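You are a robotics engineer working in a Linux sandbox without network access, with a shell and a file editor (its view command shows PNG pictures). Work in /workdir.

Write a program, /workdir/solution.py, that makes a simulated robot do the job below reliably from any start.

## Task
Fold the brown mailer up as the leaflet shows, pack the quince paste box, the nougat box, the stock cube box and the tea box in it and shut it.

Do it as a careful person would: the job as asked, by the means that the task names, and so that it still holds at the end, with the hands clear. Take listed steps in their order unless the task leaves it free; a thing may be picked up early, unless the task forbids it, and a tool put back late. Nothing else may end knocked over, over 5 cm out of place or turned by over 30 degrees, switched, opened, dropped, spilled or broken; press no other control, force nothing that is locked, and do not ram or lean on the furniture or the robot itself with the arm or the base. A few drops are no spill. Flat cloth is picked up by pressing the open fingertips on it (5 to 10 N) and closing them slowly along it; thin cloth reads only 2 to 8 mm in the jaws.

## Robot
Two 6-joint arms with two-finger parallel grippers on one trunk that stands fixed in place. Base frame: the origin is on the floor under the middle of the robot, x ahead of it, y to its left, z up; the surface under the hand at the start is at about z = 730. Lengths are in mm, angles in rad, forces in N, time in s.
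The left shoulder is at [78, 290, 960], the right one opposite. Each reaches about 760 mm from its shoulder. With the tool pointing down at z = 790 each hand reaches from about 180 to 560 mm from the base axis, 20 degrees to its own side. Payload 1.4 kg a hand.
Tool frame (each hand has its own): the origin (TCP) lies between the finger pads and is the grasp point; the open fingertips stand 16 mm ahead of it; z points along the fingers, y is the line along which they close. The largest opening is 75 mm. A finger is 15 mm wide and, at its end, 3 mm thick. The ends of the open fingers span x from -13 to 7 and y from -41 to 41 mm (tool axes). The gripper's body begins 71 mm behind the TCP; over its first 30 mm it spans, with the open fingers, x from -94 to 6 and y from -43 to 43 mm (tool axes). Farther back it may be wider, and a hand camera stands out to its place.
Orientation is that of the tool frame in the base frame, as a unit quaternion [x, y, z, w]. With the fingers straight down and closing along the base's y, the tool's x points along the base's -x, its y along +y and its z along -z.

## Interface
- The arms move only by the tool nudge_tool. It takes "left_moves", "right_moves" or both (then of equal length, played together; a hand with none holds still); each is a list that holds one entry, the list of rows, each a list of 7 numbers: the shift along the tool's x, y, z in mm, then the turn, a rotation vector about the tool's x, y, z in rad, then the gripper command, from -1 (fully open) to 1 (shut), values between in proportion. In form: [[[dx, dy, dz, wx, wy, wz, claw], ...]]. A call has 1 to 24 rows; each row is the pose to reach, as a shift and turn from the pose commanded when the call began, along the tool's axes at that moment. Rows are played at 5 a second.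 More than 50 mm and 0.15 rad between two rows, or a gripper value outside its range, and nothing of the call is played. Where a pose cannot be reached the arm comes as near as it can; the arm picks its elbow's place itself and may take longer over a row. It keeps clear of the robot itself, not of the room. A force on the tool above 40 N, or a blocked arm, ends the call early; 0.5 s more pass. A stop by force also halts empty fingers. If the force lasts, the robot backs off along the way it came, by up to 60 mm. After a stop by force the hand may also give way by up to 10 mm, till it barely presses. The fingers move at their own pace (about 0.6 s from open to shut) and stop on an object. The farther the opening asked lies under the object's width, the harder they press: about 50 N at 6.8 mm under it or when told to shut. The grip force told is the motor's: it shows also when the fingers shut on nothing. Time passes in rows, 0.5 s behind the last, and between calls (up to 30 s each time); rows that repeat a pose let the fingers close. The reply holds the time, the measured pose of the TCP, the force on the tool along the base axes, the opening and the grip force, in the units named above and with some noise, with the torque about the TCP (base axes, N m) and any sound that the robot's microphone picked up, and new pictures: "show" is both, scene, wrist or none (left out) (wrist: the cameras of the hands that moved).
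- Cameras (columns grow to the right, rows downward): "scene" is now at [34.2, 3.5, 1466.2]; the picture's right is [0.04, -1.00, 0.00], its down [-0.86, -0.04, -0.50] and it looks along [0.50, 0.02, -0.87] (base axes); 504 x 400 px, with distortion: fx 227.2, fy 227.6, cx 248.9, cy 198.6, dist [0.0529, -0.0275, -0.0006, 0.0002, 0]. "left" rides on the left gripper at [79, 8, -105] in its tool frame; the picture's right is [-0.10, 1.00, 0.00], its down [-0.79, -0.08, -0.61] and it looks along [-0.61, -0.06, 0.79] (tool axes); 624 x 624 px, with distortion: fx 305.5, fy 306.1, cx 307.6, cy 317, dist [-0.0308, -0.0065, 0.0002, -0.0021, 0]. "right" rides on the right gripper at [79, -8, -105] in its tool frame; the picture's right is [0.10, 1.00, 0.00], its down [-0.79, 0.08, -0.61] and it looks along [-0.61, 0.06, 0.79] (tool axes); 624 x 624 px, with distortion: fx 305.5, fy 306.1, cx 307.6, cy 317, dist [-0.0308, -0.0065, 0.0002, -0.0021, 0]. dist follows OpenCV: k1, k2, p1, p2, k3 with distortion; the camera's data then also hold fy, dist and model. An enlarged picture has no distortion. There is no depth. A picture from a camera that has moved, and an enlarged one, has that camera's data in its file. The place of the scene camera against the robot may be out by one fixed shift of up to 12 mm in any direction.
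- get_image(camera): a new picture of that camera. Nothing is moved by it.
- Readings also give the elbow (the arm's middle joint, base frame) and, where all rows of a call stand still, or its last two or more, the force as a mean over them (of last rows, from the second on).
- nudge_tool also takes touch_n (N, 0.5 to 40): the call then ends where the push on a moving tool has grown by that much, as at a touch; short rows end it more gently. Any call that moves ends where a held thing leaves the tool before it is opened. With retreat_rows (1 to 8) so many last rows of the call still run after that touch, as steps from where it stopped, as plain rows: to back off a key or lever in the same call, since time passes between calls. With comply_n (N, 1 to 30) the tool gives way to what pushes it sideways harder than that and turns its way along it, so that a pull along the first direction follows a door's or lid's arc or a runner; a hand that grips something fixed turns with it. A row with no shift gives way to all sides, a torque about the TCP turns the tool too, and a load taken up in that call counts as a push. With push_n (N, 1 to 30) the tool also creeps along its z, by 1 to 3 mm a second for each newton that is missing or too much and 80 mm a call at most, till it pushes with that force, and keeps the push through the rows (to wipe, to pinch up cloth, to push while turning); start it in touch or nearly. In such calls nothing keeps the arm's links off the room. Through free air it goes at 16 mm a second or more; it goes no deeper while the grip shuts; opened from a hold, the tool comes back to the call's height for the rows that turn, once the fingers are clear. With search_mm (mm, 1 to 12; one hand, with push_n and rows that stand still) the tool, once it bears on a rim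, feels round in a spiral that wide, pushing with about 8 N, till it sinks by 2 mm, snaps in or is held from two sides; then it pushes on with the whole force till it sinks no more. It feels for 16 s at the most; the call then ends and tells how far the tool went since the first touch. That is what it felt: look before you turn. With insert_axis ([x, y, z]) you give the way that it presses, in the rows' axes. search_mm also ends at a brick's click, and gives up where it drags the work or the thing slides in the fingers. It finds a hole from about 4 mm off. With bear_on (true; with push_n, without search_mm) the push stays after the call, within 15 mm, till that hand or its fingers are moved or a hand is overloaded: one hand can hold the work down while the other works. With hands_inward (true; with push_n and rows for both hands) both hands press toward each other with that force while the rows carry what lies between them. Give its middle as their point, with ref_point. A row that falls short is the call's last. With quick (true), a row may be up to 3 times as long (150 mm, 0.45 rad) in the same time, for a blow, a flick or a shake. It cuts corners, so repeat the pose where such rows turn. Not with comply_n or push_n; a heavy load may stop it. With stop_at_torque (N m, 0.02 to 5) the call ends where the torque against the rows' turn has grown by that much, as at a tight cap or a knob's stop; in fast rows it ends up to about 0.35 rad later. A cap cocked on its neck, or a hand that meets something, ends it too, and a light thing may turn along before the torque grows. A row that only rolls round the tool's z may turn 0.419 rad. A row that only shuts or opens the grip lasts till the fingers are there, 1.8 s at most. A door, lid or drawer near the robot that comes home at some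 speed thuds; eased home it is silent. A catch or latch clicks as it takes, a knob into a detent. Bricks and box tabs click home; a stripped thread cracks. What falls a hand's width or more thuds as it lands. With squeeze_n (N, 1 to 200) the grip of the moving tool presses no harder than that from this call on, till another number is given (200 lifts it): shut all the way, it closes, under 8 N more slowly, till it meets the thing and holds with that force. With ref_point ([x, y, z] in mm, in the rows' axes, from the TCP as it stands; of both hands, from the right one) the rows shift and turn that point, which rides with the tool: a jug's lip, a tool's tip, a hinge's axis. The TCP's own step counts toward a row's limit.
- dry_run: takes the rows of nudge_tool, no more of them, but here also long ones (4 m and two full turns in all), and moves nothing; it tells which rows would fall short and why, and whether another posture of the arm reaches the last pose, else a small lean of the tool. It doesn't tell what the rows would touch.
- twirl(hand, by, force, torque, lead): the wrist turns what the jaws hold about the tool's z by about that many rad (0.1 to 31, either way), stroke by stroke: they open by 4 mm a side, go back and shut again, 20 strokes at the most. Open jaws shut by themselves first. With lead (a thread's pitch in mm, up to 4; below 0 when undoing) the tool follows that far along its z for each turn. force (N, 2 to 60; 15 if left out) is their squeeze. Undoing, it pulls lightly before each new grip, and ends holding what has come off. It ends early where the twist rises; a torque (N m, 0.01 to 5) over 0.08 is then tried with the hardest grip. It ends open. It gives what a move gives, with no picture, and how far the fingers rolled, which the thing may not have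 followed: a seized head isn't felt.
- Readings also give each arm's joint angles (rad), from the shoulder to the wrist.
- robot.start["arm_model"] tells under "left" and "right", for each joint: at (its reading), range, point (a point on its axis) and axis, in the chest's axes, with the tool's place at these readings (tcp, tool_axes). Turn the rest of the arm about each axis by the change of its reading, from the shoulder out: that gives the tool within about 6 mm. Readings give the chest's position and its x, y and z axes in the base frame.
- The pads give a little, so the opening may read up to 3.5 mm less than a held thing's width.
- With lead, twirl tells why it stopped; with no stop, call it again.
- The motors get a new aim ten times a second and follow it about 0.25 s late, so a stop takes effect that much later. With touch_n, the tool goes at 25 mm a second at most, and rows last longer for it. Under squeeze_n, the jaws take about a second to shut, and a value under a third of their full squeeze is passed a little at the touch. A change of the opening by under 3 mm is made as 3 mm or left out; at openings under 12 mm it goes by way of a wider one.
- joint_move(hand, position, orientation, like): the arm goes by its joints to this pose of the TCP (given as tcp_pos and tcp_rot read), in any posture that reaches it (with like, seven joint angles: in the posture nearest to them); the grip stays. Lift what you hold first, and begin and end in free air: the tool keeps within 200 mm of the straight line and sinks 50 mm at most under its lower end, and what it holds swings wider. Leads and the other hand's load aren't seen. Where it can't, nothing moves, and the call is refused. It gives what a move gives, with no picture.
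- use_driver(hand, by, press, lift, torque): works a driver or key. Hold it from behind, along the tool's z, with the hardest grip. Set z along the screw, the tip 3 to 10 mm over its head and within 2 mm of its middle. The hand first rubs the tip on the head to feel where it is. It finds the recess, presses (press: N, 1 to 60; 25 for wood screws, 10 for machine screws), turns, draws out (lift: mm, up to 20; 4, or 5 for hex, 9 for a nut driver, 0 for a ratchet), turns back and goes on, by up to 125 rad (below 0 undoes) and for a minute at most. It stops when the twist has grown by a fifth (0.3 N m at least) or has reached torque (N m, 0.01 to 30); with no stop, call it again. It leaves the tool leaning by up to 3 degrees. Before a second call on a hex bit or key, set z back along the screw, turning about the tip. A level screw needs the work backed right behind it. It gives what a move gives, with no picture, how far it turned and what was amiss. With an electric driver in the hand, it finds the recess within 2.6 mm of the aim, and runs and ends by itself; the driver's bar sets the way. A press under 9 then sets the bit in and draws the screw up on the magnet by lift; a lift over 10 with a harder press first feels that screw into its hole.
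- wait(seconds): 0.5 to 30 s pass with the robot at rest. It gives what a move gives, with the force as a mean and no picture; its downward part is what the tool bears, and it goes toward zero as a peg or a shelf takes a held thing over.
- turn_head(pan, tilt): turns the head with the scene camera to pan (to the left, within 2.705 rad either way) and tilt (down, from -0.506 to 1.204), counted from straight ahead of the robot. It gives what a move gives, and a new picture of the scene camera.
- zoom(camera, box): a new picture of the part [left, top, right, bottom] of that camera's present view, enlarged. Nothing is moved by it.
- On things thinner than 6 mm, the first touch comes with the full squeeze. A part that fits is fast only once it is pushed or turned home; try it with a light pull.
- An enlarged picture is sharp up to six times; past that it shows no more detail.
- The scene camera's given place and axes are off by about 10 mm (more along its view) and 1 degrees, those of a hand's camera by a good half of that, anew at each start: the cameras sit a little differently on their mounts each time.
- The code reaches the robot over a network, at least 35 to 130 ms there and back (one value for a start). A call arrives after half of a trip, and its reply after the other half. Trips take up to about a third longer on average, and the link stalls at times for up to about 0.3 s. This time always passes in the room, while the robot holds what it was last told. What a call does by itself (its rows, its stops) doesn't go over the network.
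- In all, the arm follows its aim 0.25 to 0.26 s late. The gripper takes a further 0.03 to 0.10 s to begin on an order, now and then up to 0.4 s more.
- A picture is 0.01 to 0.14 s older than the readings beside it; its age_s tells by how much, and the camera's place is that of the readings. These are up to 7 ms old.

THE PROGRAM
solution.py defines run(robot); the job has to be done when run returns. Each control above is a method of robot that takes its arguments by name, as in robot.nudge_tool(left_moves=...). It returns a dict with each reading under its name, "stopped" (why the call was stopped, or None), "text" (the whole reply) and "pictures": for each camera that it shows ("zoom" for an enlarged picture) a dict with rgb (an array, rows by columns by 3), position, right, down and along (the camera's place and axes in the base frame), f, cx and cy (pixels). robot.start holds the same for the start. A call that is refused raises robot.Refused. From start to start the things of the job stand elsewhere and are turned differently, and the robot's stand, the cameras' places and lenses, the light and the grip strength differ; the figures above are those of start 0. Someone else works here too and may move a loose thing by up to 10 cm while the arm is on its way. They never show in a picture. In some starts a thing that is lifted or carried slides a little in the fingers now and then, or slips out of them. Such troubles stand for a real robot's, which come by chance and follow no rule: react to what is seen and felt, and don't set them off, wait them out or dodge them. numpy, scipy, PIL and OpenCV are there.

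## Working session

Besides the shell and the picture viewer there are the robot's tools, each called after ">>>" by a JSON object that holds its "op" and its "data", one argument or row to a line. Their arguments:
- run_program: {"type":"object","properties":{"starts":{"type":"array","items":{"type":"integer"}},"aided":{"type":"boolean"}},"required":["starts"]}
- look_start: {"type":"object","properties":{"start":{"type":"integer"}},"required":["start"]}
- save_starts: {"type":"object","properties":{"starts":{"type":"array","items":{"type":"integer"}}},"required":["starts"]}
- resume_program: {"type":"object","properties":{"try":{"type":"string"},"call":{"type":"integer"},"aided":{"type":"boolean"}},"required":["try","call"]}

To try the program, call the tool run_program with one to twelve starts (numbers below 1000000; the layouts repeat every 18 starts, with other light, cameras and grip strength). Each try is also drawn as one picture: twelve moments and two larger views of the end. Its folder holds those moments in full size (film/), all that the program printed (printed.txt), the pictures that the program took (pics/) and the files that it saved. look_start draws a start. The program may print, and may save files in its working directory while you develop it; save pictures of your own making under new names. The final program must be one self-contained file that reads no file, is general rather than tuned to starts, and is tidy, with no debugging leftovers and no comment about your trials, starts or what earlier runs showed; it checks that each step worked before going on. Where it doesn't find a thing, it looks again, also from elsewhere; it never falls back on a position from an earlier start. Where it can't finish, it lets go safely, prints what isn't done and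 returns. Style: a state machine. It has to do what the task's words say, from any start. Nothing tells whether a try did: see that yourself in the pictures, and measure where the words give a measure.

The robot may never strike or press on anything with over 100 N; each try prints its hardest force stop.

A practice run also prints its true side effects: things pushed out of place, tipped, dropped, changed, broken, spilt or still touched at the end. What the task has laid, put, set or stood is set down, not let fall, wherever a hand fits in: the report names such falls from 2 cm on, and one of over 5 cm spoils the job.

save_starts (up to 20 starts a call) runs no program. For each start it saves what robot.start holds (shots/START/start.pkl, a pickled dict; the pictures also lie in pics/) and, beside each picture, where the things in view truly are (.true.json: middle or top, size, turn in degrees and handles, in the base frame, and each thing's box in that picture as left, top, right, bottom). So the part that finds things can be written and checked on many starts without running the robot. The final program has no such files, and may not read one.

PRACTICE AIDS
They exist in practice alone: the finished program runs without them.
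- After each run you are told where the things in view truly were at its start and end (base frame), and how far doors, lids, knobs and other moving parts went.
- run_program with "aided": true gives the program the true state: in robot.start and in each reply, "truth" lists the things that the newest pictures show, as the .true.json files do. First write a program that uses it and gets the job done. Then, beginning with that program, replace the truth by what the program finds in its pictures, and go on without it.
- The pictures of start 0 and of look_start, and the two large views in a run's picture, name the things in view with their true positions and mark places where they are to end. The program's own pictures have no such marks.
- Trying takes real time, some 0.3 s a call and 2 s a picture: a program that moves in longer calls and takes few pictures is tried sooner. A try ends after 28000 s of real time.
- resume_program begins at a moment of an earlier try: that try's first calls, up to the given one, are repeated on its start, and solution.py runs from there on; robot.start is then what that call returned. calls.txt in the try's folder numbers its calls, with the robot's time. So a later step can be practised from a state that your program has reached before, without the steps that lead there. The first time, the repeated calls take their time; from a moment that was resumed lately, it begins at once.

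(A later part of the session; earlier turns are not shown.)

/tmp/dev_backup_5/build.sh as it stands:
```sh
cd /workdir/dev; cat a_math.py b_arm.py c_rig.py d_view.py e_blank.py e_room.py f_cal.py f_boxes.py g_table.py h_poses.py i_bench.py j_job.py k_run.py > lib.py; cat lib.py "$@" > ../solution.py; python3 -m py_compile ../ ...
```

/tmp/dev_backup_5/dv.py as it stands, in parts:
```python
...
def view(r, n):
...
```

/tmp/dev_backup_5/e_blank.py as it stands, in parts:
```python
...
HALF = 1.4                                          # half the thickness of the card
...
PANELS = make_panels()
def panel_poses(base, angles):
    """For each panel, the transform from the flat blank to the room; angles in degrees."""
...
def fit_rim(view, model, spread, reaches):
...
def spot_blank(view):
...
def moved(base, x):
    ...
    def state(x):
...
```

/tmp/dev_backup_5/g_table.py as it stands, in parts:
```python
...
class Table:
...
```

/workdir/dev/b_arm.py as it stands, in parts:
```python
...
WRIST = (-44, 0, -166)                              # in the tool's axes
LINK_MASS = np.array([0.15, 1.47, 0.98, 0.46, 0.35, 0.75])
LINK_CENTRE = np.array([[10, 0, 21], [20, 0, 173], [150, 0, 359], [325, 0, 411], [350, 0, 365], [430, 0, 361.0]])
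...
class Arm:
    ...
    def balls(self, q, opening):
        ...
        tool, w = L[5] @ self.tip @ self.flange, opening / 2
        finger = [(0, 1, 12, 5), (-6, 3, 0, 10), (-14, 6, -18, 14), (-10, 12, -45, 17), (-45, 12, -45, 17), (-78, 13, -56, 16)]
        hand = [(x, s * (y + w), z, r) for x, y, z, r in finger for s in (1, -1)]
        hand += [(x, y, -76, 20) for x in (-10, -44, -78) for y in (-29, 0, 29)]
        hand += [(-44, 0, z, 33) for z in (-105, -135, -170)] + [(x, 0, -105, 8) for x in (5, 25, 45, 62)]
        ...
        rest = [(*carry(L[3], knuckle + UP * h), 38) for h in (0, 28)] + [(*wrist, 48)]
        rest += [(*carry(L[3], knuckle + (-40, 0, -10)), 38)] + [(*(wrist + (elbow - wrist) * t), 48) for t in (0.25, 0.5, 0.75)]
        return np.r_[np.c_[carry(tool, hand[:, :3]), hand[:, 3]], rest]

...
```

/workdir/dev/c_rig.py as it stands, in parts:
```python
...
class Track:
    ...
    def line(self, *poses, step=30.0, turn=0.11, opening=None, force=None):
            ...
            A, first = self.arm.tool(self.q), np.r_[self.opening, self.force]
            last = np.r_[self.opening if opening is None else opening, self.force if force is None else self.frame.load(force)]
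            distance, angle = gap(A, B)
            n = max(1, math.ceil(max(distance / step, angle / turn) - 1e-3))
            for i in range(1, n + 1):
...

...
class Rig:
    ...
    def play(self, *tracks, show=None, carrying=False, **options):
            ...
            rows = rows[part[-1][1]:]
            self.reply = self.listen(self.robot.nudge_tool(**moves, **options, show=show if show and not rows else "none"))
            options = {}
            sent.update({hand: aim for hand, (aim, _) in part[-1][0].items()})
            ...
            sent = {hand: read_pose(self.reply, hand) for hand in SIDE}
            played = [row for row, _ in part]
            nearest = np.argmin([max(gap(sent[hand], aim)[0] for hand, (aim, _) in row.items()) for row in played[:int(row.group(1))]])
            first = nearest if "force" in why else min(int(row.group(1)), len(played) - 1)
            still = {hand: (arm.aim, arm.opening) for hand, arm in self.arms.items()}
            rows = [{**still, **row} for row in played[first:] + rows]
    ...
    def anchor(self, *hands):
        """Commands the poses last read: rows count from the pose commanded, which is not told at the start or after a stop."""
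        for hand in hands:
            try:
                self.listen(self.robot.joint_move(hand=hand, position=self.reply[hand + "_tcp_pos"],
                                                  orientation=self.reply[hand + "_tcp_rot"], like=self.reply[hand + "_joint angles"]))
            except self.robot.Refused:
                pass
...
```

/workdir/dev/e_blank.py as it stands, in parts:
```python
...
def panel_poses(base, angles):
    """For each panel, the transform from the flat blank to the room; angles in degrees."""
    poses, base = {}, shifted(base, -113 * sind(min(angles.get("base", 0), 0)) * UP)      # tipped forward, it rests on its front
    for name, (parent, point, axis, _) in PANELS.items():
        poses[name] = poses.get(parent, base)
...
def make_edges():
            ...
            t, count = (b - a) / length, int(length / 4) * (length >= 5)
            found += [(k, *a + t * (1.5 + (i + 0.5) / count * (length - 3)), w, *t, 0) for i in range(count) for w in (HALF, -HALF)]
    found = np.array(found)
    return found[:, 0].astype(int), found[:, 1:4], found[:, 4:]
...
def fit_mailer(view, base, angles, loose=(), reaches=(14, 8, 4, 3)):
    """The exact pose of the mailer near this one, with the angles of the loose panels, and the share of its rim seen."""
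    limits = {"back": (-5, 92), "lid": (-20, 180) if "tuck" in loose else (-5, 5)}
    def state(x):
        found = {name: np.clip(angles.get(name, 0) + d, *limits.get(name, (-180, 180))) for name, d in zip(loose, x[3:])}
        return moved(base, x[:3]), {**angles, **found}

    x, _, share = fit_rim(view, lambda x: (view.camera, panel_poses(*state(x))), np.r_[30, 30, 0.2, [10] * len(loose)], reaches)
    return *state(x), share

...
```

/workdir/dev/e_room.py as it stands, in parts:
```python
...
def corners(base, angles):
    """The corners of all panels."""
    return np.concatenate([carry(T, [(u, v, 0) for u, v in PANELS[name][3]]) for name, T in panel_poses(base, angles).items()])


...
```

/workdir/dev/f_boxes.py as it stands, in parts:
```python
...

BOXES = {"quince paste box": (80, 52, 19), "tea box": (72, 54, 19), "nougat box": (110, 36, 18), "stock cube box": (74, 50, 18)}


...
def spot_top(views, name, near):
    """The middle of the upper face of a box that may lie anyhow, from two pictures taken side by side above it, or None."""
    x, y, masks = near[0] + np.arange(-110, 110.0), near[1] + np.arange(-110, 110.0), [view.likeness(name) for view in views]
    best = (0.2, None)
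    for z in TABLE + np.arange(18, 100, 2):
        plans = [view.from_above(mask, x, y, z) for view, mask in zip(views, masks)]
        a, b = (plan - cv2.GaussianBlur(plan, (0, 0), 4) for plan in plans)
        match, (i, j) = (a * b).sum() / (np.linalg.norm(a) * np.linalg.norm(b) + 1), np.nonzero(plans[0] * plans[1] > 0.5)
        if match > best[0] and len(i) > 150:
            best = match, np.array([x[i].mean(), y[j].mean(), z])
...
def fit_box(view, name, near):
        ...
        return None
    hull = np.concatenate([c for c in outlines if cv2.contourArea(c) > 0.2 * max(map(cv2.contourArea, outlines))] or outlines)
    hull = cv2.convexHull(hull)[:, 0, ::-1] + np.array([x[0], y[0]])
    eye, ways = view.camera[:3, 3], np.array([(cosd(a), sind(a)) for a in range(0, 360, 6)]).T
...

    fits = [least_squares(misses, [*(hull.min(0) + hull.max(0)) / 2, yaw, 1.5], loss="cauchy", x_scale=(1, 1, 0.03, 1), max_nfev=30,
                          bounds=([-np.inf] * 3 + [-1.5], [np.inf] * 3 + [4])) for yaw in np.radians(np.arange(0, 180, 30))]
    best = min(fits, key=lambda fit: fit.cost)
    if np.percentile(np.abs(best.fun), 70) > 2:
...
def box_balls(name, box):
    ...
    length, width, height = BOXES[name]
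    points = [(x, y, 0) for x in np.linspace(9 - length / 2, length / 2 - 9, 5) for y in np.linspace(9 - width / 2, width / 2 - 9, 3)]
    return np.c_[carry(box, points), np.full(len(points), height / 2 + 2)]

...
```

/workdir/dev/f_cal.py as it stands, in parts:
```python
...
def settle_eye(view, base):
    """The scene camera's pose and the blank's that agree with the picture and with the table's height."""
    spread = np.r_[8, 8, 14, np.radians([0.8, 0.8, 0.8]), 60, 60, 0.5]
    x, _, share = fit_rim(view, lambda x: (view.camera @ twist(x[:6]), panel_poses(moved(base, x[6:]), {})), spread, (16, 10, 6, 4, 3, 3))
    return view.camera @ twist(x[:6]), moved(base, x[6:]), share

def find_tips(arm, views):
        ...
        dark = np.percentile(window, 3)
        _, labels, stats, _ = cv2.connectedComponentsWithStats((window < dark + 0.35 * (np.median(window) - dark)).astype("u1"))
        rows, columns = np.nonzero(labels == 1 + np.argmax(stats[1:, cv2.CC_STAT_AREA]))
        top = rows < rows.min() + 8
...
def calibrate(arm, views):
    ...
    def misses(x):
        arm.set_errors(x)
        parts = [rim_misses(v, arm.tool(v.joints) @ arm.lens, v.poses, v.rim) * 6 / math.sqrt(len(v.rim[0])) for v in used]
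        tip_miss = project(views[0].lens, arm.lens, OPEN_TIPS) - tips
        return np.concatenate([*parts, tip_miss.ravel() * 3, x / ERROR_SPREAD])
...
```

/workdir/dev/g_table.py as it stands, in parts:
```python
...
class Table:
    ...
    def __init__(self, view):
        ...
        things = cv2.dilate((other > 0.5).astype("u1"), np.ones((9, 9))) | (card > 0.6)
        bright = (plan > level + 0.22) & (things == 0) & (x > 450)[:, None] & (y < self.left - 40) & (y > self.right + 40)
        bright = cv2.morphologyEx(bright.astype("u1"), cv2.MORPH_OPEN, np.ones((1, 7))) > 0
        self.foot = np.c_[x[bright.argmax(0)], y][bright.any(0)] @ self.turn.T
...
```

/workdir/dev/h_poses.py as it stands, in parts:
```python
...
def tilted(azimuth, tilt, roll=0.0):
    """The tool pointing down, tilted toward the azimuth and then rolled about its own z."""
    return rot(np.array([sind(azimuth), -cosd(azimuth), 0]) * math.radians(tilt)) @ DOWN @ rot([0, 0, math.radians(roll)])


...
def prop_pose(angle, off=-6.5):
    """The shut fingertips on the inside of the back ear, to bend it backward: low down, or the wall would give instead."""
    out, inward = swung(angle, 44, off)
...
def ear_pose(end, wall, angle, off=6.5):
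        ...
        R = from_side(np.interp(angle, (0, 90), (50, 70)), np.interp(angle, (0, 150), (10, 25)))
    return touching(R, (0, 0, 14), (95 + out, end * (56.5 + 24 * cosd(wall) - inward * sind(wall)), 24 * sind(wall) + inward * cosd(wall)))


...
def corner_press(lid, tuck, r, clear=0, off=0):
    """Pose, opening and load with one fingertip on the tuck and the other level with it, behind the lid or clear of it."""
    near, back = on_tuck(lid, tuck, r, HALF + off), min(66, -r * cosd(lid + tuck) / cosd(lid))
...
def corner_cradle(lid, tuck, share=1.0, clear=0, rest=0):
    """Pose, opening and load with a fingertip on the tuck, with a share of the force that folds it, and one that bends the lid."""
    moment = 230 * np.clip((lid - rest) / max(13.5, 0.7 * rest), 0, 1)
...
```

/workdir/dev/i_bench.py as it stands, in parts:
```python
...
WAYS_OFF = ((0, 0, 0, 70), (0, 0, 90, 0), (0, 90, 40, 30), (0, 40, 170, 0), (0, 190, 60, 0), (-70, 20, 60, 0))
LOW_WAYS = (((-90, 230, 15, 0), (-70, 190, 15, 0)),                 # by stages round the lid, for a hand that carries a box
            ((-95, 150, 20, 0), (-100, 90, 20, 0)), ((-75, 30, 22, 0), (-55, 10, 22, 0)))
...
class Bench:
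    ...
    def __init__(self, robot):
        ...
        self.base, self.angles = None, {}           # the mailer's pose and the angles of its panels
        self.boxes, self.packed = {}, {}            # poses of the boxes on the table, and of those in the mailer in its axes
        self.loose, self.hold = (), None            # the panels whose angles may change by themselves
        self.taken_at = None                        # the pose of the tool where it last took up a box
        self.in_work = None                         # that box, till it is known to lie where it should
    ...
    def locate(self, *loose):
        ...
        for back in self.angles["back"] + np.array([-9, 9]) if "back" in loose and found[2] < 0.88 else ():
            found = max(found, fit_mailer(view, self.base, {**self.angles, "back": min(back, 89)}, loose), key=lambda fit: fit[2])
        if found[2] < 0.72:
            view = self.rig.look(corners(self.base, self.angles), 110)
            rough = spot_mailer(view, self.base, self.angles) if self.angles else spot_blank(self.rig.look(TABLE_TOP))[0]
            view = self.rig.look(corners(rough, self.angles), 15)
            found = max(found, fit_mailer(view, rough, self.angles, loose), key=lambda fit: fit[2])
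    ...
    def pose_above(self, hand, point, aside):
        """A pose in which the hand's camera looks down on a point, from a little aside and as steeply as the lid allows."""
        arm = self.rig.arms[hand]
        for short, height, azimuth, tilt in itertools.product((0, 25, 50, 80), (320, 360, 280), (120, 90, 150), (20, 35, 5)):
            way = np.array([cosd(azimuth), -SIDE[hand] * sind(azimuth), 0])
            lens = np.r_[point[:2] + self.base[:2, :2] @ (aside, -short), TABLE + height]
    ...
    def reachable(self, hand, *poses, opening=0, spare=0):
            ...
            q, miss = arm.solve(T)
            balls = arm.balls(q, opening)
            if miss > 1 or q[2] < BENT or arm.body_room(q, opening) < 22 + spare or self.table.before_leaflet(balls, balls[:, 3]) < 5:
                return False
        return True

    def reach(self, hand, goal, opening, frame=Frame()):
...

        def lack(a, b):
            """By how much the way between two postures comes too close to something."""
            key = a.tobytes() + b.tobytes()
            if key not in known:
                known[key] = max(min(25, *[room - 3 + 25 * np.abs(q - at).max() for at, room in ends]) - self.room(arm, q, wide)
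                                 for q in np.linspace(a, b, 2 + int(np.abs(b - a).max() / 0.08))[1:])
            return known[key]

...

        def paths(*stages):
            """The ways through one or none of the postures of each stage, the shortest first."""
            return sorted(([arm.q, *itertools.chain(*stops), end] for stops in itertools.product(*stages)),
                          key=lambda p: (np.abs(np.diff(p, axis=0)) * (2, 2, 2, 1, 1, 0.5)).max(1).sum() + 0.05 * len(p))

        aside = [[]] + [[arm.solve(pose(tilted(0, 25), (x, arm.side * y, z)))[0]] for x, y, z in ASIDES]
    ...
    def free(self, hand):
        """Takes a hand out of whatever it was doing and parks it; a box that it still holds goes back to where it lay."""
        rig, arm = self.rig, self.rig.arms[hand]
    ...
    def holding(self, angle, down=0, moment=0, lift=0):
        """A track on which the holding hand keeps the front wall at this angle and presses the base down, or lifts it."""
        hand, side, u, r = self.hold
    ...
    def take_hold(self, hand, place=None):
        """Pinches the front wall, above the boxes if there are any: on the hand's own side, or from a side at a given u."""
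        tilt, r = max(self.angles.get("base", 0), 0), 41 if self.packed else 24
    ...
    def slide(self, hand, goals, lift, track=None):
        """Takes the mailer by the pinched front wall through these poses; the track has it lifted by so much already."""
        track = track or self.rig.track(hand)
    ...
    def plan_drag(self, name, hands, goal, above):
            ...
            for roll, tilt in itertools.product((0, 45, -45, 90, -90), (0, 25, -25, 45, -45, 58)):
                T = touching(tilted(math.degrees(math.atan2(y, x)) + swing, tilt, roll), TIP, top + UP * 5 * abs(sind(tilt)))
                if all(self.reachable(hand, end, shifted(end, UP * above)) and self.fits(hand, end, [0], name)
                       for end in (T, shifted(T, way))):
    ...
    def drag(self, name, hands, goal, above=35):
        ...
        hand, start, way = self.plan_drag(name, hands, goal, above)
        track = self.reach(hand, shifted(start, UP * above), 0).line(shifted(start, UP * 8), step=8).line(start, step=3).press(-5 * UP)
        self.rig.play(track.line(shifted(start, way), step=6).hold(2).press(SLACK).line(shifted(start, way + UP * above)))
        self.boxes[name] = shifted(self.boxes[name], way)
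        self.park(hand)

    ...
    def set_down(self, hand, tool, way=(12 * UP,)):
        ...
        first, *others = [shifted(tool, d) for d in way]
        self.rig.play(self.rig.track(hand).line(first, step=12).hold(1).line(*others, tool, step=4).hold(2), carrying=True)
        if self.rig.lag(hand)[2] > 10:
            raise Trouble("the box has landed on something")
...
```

```bash
cd /workdir/dev; mkdir -p /tmp/bak1; cp *.py /tmp/bak1/; cat > /tmp/e.py <<'EOF'
from sub import sub
sub('b_arm.py', '''        finger = [(0, 1, 12, 5), (-6, 3, 0, 10), (-14, 6, -18, 14), (-10, 12, -45, 17), (-45, 12, -45, 17), (-78, 13, -56, 16)]
        hand = [(x, s * (y + w), z, r) for x, y, z, r in finger for s in (1, -1)]
''', '''        hand = [(x, s * (y + w), z, r) for x, y, z, r in FINGER for s in (1, -1)]
''')
sub('b_arm.py', '''LINK_MASS =''', '''FINGER = [(0, 1, 12, 5), (-6, 3, 0, 10), (-14, 6, -18, 14),  # balls (x, y, z, radius) that stand for a shut finger
          (-10, 12, -45, 17), (-45, 12, -45, 17), (-78, 13, -56, 16)]
LINK_MASS =''')
sub('b_arm.py', '''38)] + [(*(wrist + (elbow - wrist) * t), 48) for t in (0.25, 0.5, 0.75)]''', '''38)]
        rest += [(*(wrist + (elbow - wrist) * t), 48) for t in (0.25, 0.5, 0.75)]''')
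sub('c_rig.py', '''            last = np.r_[self.opening if opening is None else opening, self.force if force is None else self.frame.load(force)]
''', '''            last = np.r_[self.opening if opening is None else opening,
                         self.force if force is None else self.frame.load(force)]
''')
sub('c_rig.py', '''            self.reply = self.listen(self.robot.nudge_tool(**moves, **options, show=show if show and not rows else "none"))
''', '''            pictures = show if show and not rows else "none"
            self.reply = self.listen(self.robot.nudge_tool(**moves, **options, show=pictures))
''')
sub('c_rig.py', '''            row, costs = re.search(r"row (\\d+)", why), {"out of reach": 3} if carrying else {"out of reach": 2, "held thing": 1, "force": 4}
            patience -= next((cost for word, cost in costs.items() if word in why and row), 9)
''', '''            at_row = re.search(r"row (\\d+)", why)
            costs = {"out of reach": 3} if carrying else {"out of reach": 2, "held thing": 1, "force": 4}
            patience -= next((cost for word, cost in costs.items() if word in why and at_row), 9)
''')
sub('c_rig.py', '''            played = [row for row, _ in part]
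            nearest = np.argmin([max(gap(sent[hand], aim)[0] for hand, (aim, _) in row.items()) for row in played[:int(row.group(1))]])
            first = nearest if "force" in why else min(int(row.group(1)), len(played) - 1)
''', '''            played, count = [row for row, _ in part], int(at_row.group(1))
            distances = [max(gap(sent[hand], aim)[0] for hand, (aim, _) in row.items()) for row in played[:count]]
            first = np.argmin(distances) if "force" in why else min(count, len(played) - 1)
''')
sub('c_rig.py', '''        """Commands the poses last read: rows count from the pose commanded, which is not told at the start or after a stop."""
        for hand in hands:
            try:
                self.listen(self.robot.joint_move(hand=hand, position=self.reply[hand + "_tcp_pos"],
                                                  orientation=self.reply[hand + "_tcp_rot"], like=self.reply[hand + "_joint angles"]))
''', '''        """Commands the poses last read: rows count from the pose commanded, unknown at the start and after a stop."""
        for hand in hands:
            position, orientation, joints = (self.reply[hand + key] for key in ("_tcp_pos", "_tcp_rot", "_joint angles"))
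            try:
                self.listen(self.robot.joint_move(hand=hand, position=position, orientation=orientation, like=joints))
''')
sub('e_blank.py', '''    poses, base = {}, shifted(base, -113 * sind(min(angles.get("base", 0), 0)) * UP)      # tipped forward, it rests on its front
''', '''    rise = -113 * sind(min(angles.get("base", 0), 0))           # tipped forward, it rests on its front
    poses, base = {}, shifted(base, rise * UP)
''')
sub('e_blank.py', '''w, *t, 0) for i in range(count) for w in (HALF, -HALF)]''', '''w, *t, 0)
                      for i in range(count) for w in (HALF, -HALF)]''')
sub('e_blank.py', '''"""The exact pose of the mailer near this one, with the angles of the loose panels, and the share of its rim seen."""''',
    '''"""The mailer's exact pose near this one, with the angles of the loose panels, and the share of its rim seen."""''')
sub('e_blank.py', '''for name, d in zip(loose, x[3:])}''', '''\n                 for name, d in zip(loose, x[3:])}''')
sub('e_blank.py', '''(-180, 180))) \n''', '''(-180, 180)))\n''')
sub('e_blank.py', '''    x, _, share = fit_rim(view, lambda x: (view.camera, panel_poses(*state(x))), np.r_[30, 30, 0.2, [10] * len(loose)], reaches)
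''', '''    spread = np.r_[30, 30, 0.2, [10] * len(loose)]
    x, _, share = fit_rim(view, lambda x: (view.camera, panel_poses(*state(x))), spread, reaches)
''')
sub('e_room.py', '''    return np.concatenate([carry(T, [(u, v, 0) for u, v in PANELS[name][3]]) for name, T in panel_poses(base, angles).items()])
''', '''    poses = panel_poses(base, angles)
    return np.concatenate([carry(T, [(u, v, 0) for u, v in PANELS[name][3]]) for name, T in poses.items()])
''')
sub('f_cal.py', '''    spread = np.r_[8, 8, 14, np.radians([0.8, 0.8, 0.8]), 60, 60, 0.5]
    x, _, share = fit_rim(view, lambda x: (view.camera @ twist(x[:6]), panel_poses(moved(base, x[6:]), {})), spread, (16, 10, 6, 4, 3, 3))
''', '''    def model(x):
        return view.camera @ twist(x[:6]), panel_poses(moved(base, x[6:]), {})

    spread = np.r_[8, 8, 14, np.radians([0.8, 0.8, 0.8]), 60, 60, 0.5]
    x, _, share = fit_rim(view, model, spread, (16, 10, 6, 4, 3, 3))
''')
sub('f_cal.py', '''        _, labels, stats, _ = cv2.connectedComponentsWithStats((window < dark + 0.35 * (np.median(window) - dark)).astype("u1"))
''', '''        finger = window < dark + 0.35 * (np.median(window) - dark)
        _, labels, stats, _ = cv2.connectedComponentsWithStats(finger.astype("u1"))
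''')
sub('f_cal.py', '''math.sqrt(len(v.rim[0])) for v in used]''', '''math.sqrt(len(v.rim[0]))
                 for v in used]''')
sub('f_boxes.py', '''"tea box": (72, 54, 19), "nougat box"''', '''"tea box": (72, 54, 19),
         "nougat box"''')
sub('f_boxes.py', '''"""The middle of the upper face of a box that may lie anyhow, from two pictures taken side by side above it, or None."""
    x, y, masks = near[0] + np.arange(-110, 110.0), near[1] + np.arange(-110, 110.0), [view.likeness(name) for view in views]
    best = (0.2, None)
''', '''"""The middle of the upper face of a box that may lie anyhow, from two pictures side by side above it, or None."""
    x, y = near[0] + np.arange(-110, 110.0), near[1] + np.arange(-110, 110.0)
    masks, best = [view.likeness(name) for view in views], (0.2, None)
''')
sub('f_boxes.py', '''        match, (i, j) = (a * b).sum() / (np.linalg.norm(a) * np.linalg.norm(b) + 1), np.nonzero(plans[0] * plans[1] > 0.5)
''', '''        match = (a * b).sum() / (np.linalg.norm(a) * np.linalg.norm(b) + 1)
        i, j = np.nonzero(plans[0] * plans[1] > 0.5)
''')
sub('f_boxes.py', '''    hull = np.concatenate([c for c in outlines if cv2.contourArea(c) > 0.2 * max(map(cv2.contourArea, outlines))] or outlines)
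''', '''    largest = max(map(cv2.contourArea, outlines))
    hull = np.concatenate([c for c in outlines if cv2.contourArea(c) > 0.2 * largest] or outlines)
''')
sub('f_boxes.py', '''    fits = [least_squares(misses, [*(hull.min(0) + hull.max(0)) / 2, yaw, 1.5], loss="cauchy", x_scale=(1, 1, 0.03, 1), max_nfev=30,
                          bounds=([-np.inf] * 3 + [-1.5], [np.inf] * 3 + [4])) for yaw in np.radians(np.arange(0, 180, 30))]
''', '''    middle, bounds = (hull.min(0) + hull.max(0)) / 2, ([-np.inf] * 3 + [-1.5], [np.inf] * 3 + [4])
    fits = [least_squares(misses, [*middle, yaw, 1.5], bounds=bounds, loss="cauchy", x_scale=(1, 1, 0.03, 1), max_nfev=30)
            for yaw in np.radians(np.arange(0, 180, 30))]
''')
sub('f_boxes.py', '''length / 2 - 9, 5) for y in''', '''length / 2 - 9, 5)
              for y in''')
sub('g_table.py', '''        bright = (plan > level + 0.22) & (things == 0) & (x > 450)[:, None] & (y < self.left - 40) & (y > self.right + 40)
''', '''        far_part = (x > 450)[:, None] & (y < self.left - 40) & (y > self.right + 40)
        bright = (plan > level + 0.22) & (things == 0) & far_part
''')
sub('h_poses.py', '''    return rot(np.array([sind(azimuth), -cosd(azimuth), 0]) * math.radians(tilt)) @ DOWN @ rot([0, 0, math.radians(roll)])
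''', '''    axis = np.array([sind(azimuth), -cosd(azimuth), 0])
    return rot(axis * math.radians(tilt)) @ DOWN @ rot([0, 0, math.radians(roll)])
''')
sub('h_poses.py', '''"""The shut fingertips on the inside of the back ear, to bend it backward: low down, or the wall would give instead."""''',
    '''"""The shut fingertips on the inside of the back ear, to bend it backward: low down, or the wall would give."""''')
sub('h_poses.py', '''    return touching(R, (0, 0, 14), (95 + out, end * (56.5 + 24 * cosd(wall) - inward * sind(wall)), 24 * sind(wall) + inward * cosd(wall)))
''', '''    v, w = end * (56.5 + 24 * cosd(wall) - inward * sind(wall)), 24 * sind(wall) + inward * cosd(wall)
    return touching(R, (0, 0, 14), (95 + out, v, w))
''')
sub('h_poses.py', '''"""Pose, opening and load with one fingertip on the tuck and the other level with it, behind the lid or clear of it."""''',
    '''"""Pose, opening and load with one fingertip on the tuck, the other level with it behind the lid or clear of it."""''')
sub('h_poses.py', '''"""Pose, opening and load with a fingertip on the tuck, with a share of the force that folds it, and one that bends the lid."""''',
    '''"""Pose, opening and load with one fingertip bending the lid, the other folding the tuck with a share of its force."""''')
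sub('i_bench.py', '''LOW_WAYS = (((-90, 230, 15, 0), (-70, 190, 15, 0)),                 # by stages round the lid, for a hand that carries a box''',
    '''LOW_WAYS = (((-90, 230, 15, 0), (-70, 190, 15, 0)),         # by stages round the lid, for a hand that carries a box''')
sub('i_bench.py', '''        self.boxes, self.packed = {}, {}            # poses of the boxes on the table, and of those in the mailer in its axes
''', '''        self.boxes = {}                             # the poses of the boxes on the table
        self.packed = {}                            # and of those in the mailer, in its axes
''')
sub('i_bench.py', '''        self.loose, self.hold = (), None            # the panels whose angles may change by themselves
''', '''        self.loose = ()                             # the panels whose angles may change by themselves
        self.hold = None                            # the pinch by which a hand holds the mailer
''')
sub('i_bench.py', '''            found = max(found, fit_mailer(view, self.base, {**self.angles, "back": min(back, 89)}, loose), key=lambda fit: fit[2])
''', '''            other = fit_mailer(view, self.base, {**self.angles, "back": min(back, 89)}, loose)
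            found = max(found, other, key=lambda fit: fit[2])
''')
sub('i_bench.py', '''            view = self.rig.look(corners(self.base, self.angles), 110)
            rough = spot_mailer(view, self.base, self.angles) if self.angles else spot_blank(self.rig.look(TABLE_TOP))[0]
''', '''            if self.angles:
                rough = spot_mailer(self.rig.look(corners(self.base, self.angles), 110), self.base, self.angles)
            else:
                rough = spot_blank(self.rig.look(TABLE_TOP))[0]
''')
sub('i_bench.py', '''"""A pose in which the hand's camera looks down on a point, from a little aside and as steeply as the lid allows."""
        arm = self.rig.arms[hand]
        for short, height, azimuth, tilt in itertools.product((0, 25, 50, 80), (320, 360, 280), (120, 90, 150), (20, 35, 5)):
''', '''"""A pose in which the hand's camera looks down on a point from a little aside, as steeply as the lid allows."""
        arm, choices = self.rig.arms[hand], ((0, 25, 50, 80), (320, 360, 280), (120, 90, 150), (20, 35, 5))
        for short, height, azimuth, tilt in itertools.product(*choices):
''')
sub('i_bench.py', '''            balls = arm.balls(q, opening)
            if miss > 1 or q[2] < BENT or arm.body_room(q, opening) < 22 + spare or self.table.before_leaflet(balls, balls[:, 3]) < 5:
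                return False
''', '''            if miss > 1 or q[2] < BENT or arm.body_room(q, opening) < 22 + spare:
                return False
            balls = arm.balls(q, opening)
            if self.table.before_leaflet(balls, balls[:, 3]) < 5:
                return False
''')
sub('i_bench.py', '''        def lack(a, b):
''', '''        def wanted(q):
            """The clearance to keep; near an end of the way, no more than there is."""
            return min(25, *[room - 3 + 25 * np.abs(q - at).max() for at, room in ends])

        def lack(a, b):
''')
sub('i_bench.py', '''                known[key] = max(min(25, *[room - 3 + 25 * np.abs(q - at).max() for at, room in ends]) - self.room(arm, q, wide)
                                 for q in np.linspace(a, b, 2 + int(np.abs(b - a).max() / 0.08))[1:])
''', '''                postures = np.linspace(a, b, 2 + int(np.abs(b - a).max() / 0.08))[1:]
                known[key] = max(wanted(q) - self.room(arm, q, wide) for q in postures)
''')
sub('i_bench.py', '''        def paths(*stages):
''', '''        def length(path):
            return (np.abs(np.diff(path, axis=0)) * (2, 2, 2, 1, 1, 0.5)).max(1).sum() + 0.05 * len(path)

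        def paths(*stages):
''')
sub('i_bench.py', '''itertools.product(*stages)),
                          key=lambda p: (np.abs(np.diff(p, axis=0)) * (2, 2, 2, 1, 1, 0.5)).max(1).sum() + 0.05 * len(p))
''', '''itertools.product(*stages)), key=length)
''')
sub('i_bench.py', '''"""Takes a hand out of whatever it was doing and parks it; a box that it still holds goes back to where it lay."""''',
    '''"""Takes a hand out of whatever it was doing and parks it; a box that it holds goes back to where it lay."""''')
sub('i_bench.py', '''"""A track on which the holding hand keeps the front wall at this angle and presses the base down, or lifts it."""''',
    '''"""A track on which the holding hand keeps the front wall at an angle and presses the base down, or lifts it."""''')
sub('i_bench.py', '''"""Pinches the front wall, above the boxes if there are any: on the hand's own side, or from a side at a given u."""''',
    '''"""Pinches the front wall, above the boxes if there are any: on the hand's own side, or at a given side and u."""''')
sub('i_bench.py', '''"""Takes the mailer by the pinched front wall through these poses; the track has it lifted by so much already."""''',
    '''"""Takes the mailer by the pinched front wall through these poses; the track has lifted it by so much."""''')
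sub('i_bench.py', '''                T = touching(tilted(math.degrees(math.atan2(y, x)) + swing, tilt, roll), TIP, top + UP * 5 * abs(sind(tilt)))
''', '''                R = tilted(math.degrees(math.atan2(y, x)) + swing, tilt, roll)
                T = touching(R, TIP, top + UP * 5 * abs(sind(tilt)))
''')
sub('i_bench.py', '''        track = self.reach(hand, shifted(start, UP * above), 0).line(shifted(start, UP * 8), step=8).line(start, step=3).press(-5 * UP)
        self.rig.play(track.line(shifted(start, way), step=6).hold(2).press(SLACK).line(shifted(start, way + UP * above)))
''', '''        track = self.reach(hand, shifted(start, UP * above), 0).line(shifted(start, UP * 8), step=8).line(start, step=3)
        track.press(-5 * UP).line(shifted(start, way), step=6).hold(2).press(SLACK)
        self.rig.play(track.line(shifted(start, way + UP * above)))
''')
sub('i_bench.py', '''        self.rig.play(self.rig.track(hand).line(first, step=12).hold(1).line(*others, tool, step=4).hold(2), carrying=True)
''', '''        track = self.rig.track(hand).line(first, step=12).hold(1).line(*others, tool, step=4).hold(2)
        self.rig.play(track, carrying=True)
''')
EOF
PYTHONPATH=. python3 /tmp/e.py; sh build.sh;  for f in a_math b_arm c_rig d_view e_blank e_room f_cal f_boxes g_table h_poses i_bench j_job k_run; do awk -v f=$f 'length>120 {print f":"FNR": "$0}' $f.py; done
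```

```text
c_rig:163:             position, orientation, joints = (self.reply[hand + key] for key in ("_tcp_pos", "_tcp_rot", "_joint angles"))
f_boxes:53:     fits = [least_squares(misses, [*middle, yaw, 1.5], bounds=bounds, loss="cauchy", x_scale=(1, 1, 0.03, 1), max_nfev=30)
h_poses:199:     """Pose, opening and load with one fingertip bending the lid, the other folding the tuck with a share of its force."""
i_bench:247:         """Pinches the front wall, above the boxes if there are any: on the hand's own side, or at a given side and u."""
j_job:5: STATES = ("survey", "calibrate", "lay_out", "clear", "place", "lift", "walls", "prop", "ears", "raise_side", "roll_side", "catch_side",
j_job:6:           "squeeze_side", "lock_side", "pack", "rescue", "wings", "tuck", "crease", "catch_lid", "shut", "press_lid", "recover")
j_job:11: CALIBRATION_POSES = ((-120, 60, 900, 0, 0, 0), (-30, 170, 850, 0, 0, 85), (-70, 190, 810, -90, 50, 0), (-160, 40, 820, -20, 45, 70),
j_job:12:                      (-60, -60, 830, -90, 15, -60), (-140, 0, 820, 0, 35, -50), (-30, 60, 840, -150, 25, 10), (-90, 20, 800, 0, 0, 20))
j_job:14: SIDE_SHAPES = ((0, 0, 0), (8, 41, 0), (50, 3, 3), (52, 46, 66), (90, 85, 95))      # outer wall, top and inner wall, left alone
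j_job:15: LID_SHAPES = [{"lid": lid, "tuck": tuck} for lid, tuck in ((0, 0), (0, 43), (10, 75), (35, 80), (57, 80), (57, 45), (75, 95), (90, 90))]
j_job:111:         grasps = [flat_pose(0, 0, turn, 0) @ box_grasp(name, 31, 13 if PLACES[name][2] else 15) for turn in (0, math.pi)]
j_job:112:         return next((G for G in grasps if self.reachable(hand, box @ G, shifted(box @ G, UP * 45), opening=75, spare=spare)), None)
j_job:123:         places = (flat_pose(x, y * SIDE[hand], 0, TABLE + BOXES[name][2] / 2) for y in (435, 420, 465, 495, 525) for x in range(320, 610, 15))
j_job:127:         """A grasp on the box, for fingers that are open wider than it by so much play, and a place aside to put it, or None."""
j_job:133:         grasps = [grasp for grasp in grasps if possible(box @ grasp) and self.fits(hand, box @ grasp, BOXES[name][1] + np.array([0, play]), name)]
j_job:134:         return next(((grasp, place @ turn) for place in self.places_aside(name, hand) if grasps for grasp in grasps for turn in turns
j_job:160:         self.put_aside(next((name for name, box in astray.items() if self.plan_clearing(name, hand_for(box), box)), min(astray)))
j_job:164:         """The hand, the side and the slot by which the blank can be slid farthest toward its site, and its poses on the way."""
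j_job:166:         goal = self.site @ MIDDLE @ flat_pose(0, 0, np.clip(turn, -0.12, 0.12), 0)      # the fingertip has play in the slot
j_job:168:         way = [blend(self.base @ MIDDLE, goal, share) @ inv(MIDDLE) for share in np.linspace(0, 1, 3 + int(max(distance, 120 * angle) / 24))]
j_job:183:                 best = max(best, (steps / 2 ** self.missed[hand, side, (v, lean, flip)], steps, v, lean, hand, side, flip))
j_job:202:         track = self.track(hand, side).line(slot_key(*slot, w=9), step=12).hold(2).line(slot_key(*slot), step=3).press(-3 * UP, 2)
j_job:218:         """One hand pins the back wall; the other pushes the front edge toward it till the base rises, and so creases it."""
j_job:229:         track.line(front_edge(-119, 6), step=12).line(front_edge(-119, 0), step=3).hold(1).line(front_edge(-104, 0), step=3).hold(1)
j_job:263:         rig.play(roll(np.linspace(self.angles["base"] + 5, 92, 8), creasing), self.track(pin, side).press((0, -3, -9), 10))
j_job:268:         peak = next((tilt for tilt in (138, 134, 130) if self.reachable(hand, self.frame(hand, side).pose(front_grip(tilt, 0, 24, tilt)))), 126)
j_job:273:             track.line(front_grip(80, 0, 24, tilt), step=12, force=front_load(80, -(2 + moment / 113 / max(cosd(tilt), 0.5)) * UP, moment))
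j_job:347:         track = self.reach(hand, shifted(under, (55, 0, 30)), 0, self.frame(hand)).line(shifted(under, (50, 0, 0)), step=15)
j_job:350:         rig.play(self.track(hand).line(side_pose(20, 26), step=8), self.holding(angle).press(front_load(angle, -13 * UP, 80)).hold(1))
j_job:361:         self.angles.update({hand + " outer": 89, hand + " top": 7, hand + " inner": 6, hand + " front ear": 90, hand + " back ear": 90})
j_job:362:         if not self.locked:                         # the front ear presses the base flat, and the leg sets the back wall up
j_job:388:             return self.stand_side(self.approach(hand, shifted(start, (45, 0, 0)), 0).line(start, step=12), 5 * int(outer / 5))
j_job:397:         """Squeezes the double wall, so lightly that the fingers can slide, and strokes the inner wall down, its tabs into their slots."""
j_job:433:             rig.play(self.track(hand).line(side_top(u, 68)).hold(2).line(side_top(u, 60), step=3, force=6 * way).hold(2))
j_job:456:         """Where the mailer stands for this hand to pack it: turned so that the wrist passes the lid, with table before it."""
j_job:510:             rig.play(self.reach(hand, shifted(self.base @ tool, UP * (72 - w)), rig.arms[hand].opening).hold(1), carrying=True)
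j_job:538:         return (distance < 8 and angle < 0.15) or (last and np.abs(u).max() < 70 and -38 < v.min() < 20 and w.max() < 36)
j_job:579:             goals = [top + rot(UP * turn * (-1) ** self.draws) @ unit(outward) * 80 for turn in (0.5, -0.5, 1.1, -1.1, 1.5, -1.5)]
j_job:580:             self.drag(name, hands, max(goals, key=lambda goal: min(self.table.within(goal), self.table.before_leaflet(goal), 60)), above)
j_job:596:         self.rig.play(self.approach(hand, wing_pinch(first, 72), 36).line(wing_pinch(first), step=12).hold(1).hold(4, 0))
j_job:625:         track = self.track(hand).line(wing_pose(130, 42), opening=42, step=8).line(wing_pose(90, 58, 9), opening=58, step=10)
j_job:663:         self.cornering(track, corner_press, [(1, 45, 44, 8), (6, 50, 44, 8), (11, 56, 44, 8), (14, 62, 44, 8), (16, 68, 44, 8), (17, 74, 43, 7),
j_job:664:                                              (17, 80, 42, 6), (17, 86, 41, 4), (16, 92, 40), (15, 98, 39), (14, 104, 38), (13, 110, 37),
j_job:674:         base, self.angles, _ = best_fit(view, [(self.base, {**self.angles, **shape}) for shape in LID_SHAPES], ("lid", "tuck"))
j_job:679:         """Cradles the corner again, with the tuck creased already; the other hand keeps the mailer from sliding back."""
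j_job:683:             track = self.approach("left", back_stop(85, 45), 0).line(back_stop(76, 12), step=12).line(back_stop(66, 10), step=3)
j_job:685:         steps = [(lid, angle, np.clip((angle - tuck) / (132 - tuck), 0, 1), np.interp(lid + angle, (105, 135), (12, 0)), lid)
j_job:693:         """Brings the tuck's end in behind the front wall, lets it spring against that and swings the finger away from it."""
j_job:715:         rig.play(track.line(lid_press(84, 100), step=4, force=-6 * UP).hold(2).line(shut, step=4, force=-8 * UP).hold(5))
j_job:740:         self.stop_work(keep_hold=STATES.index("prop") <= stage <= STATES.index("lock_side") and not self.failures["recover"])
```

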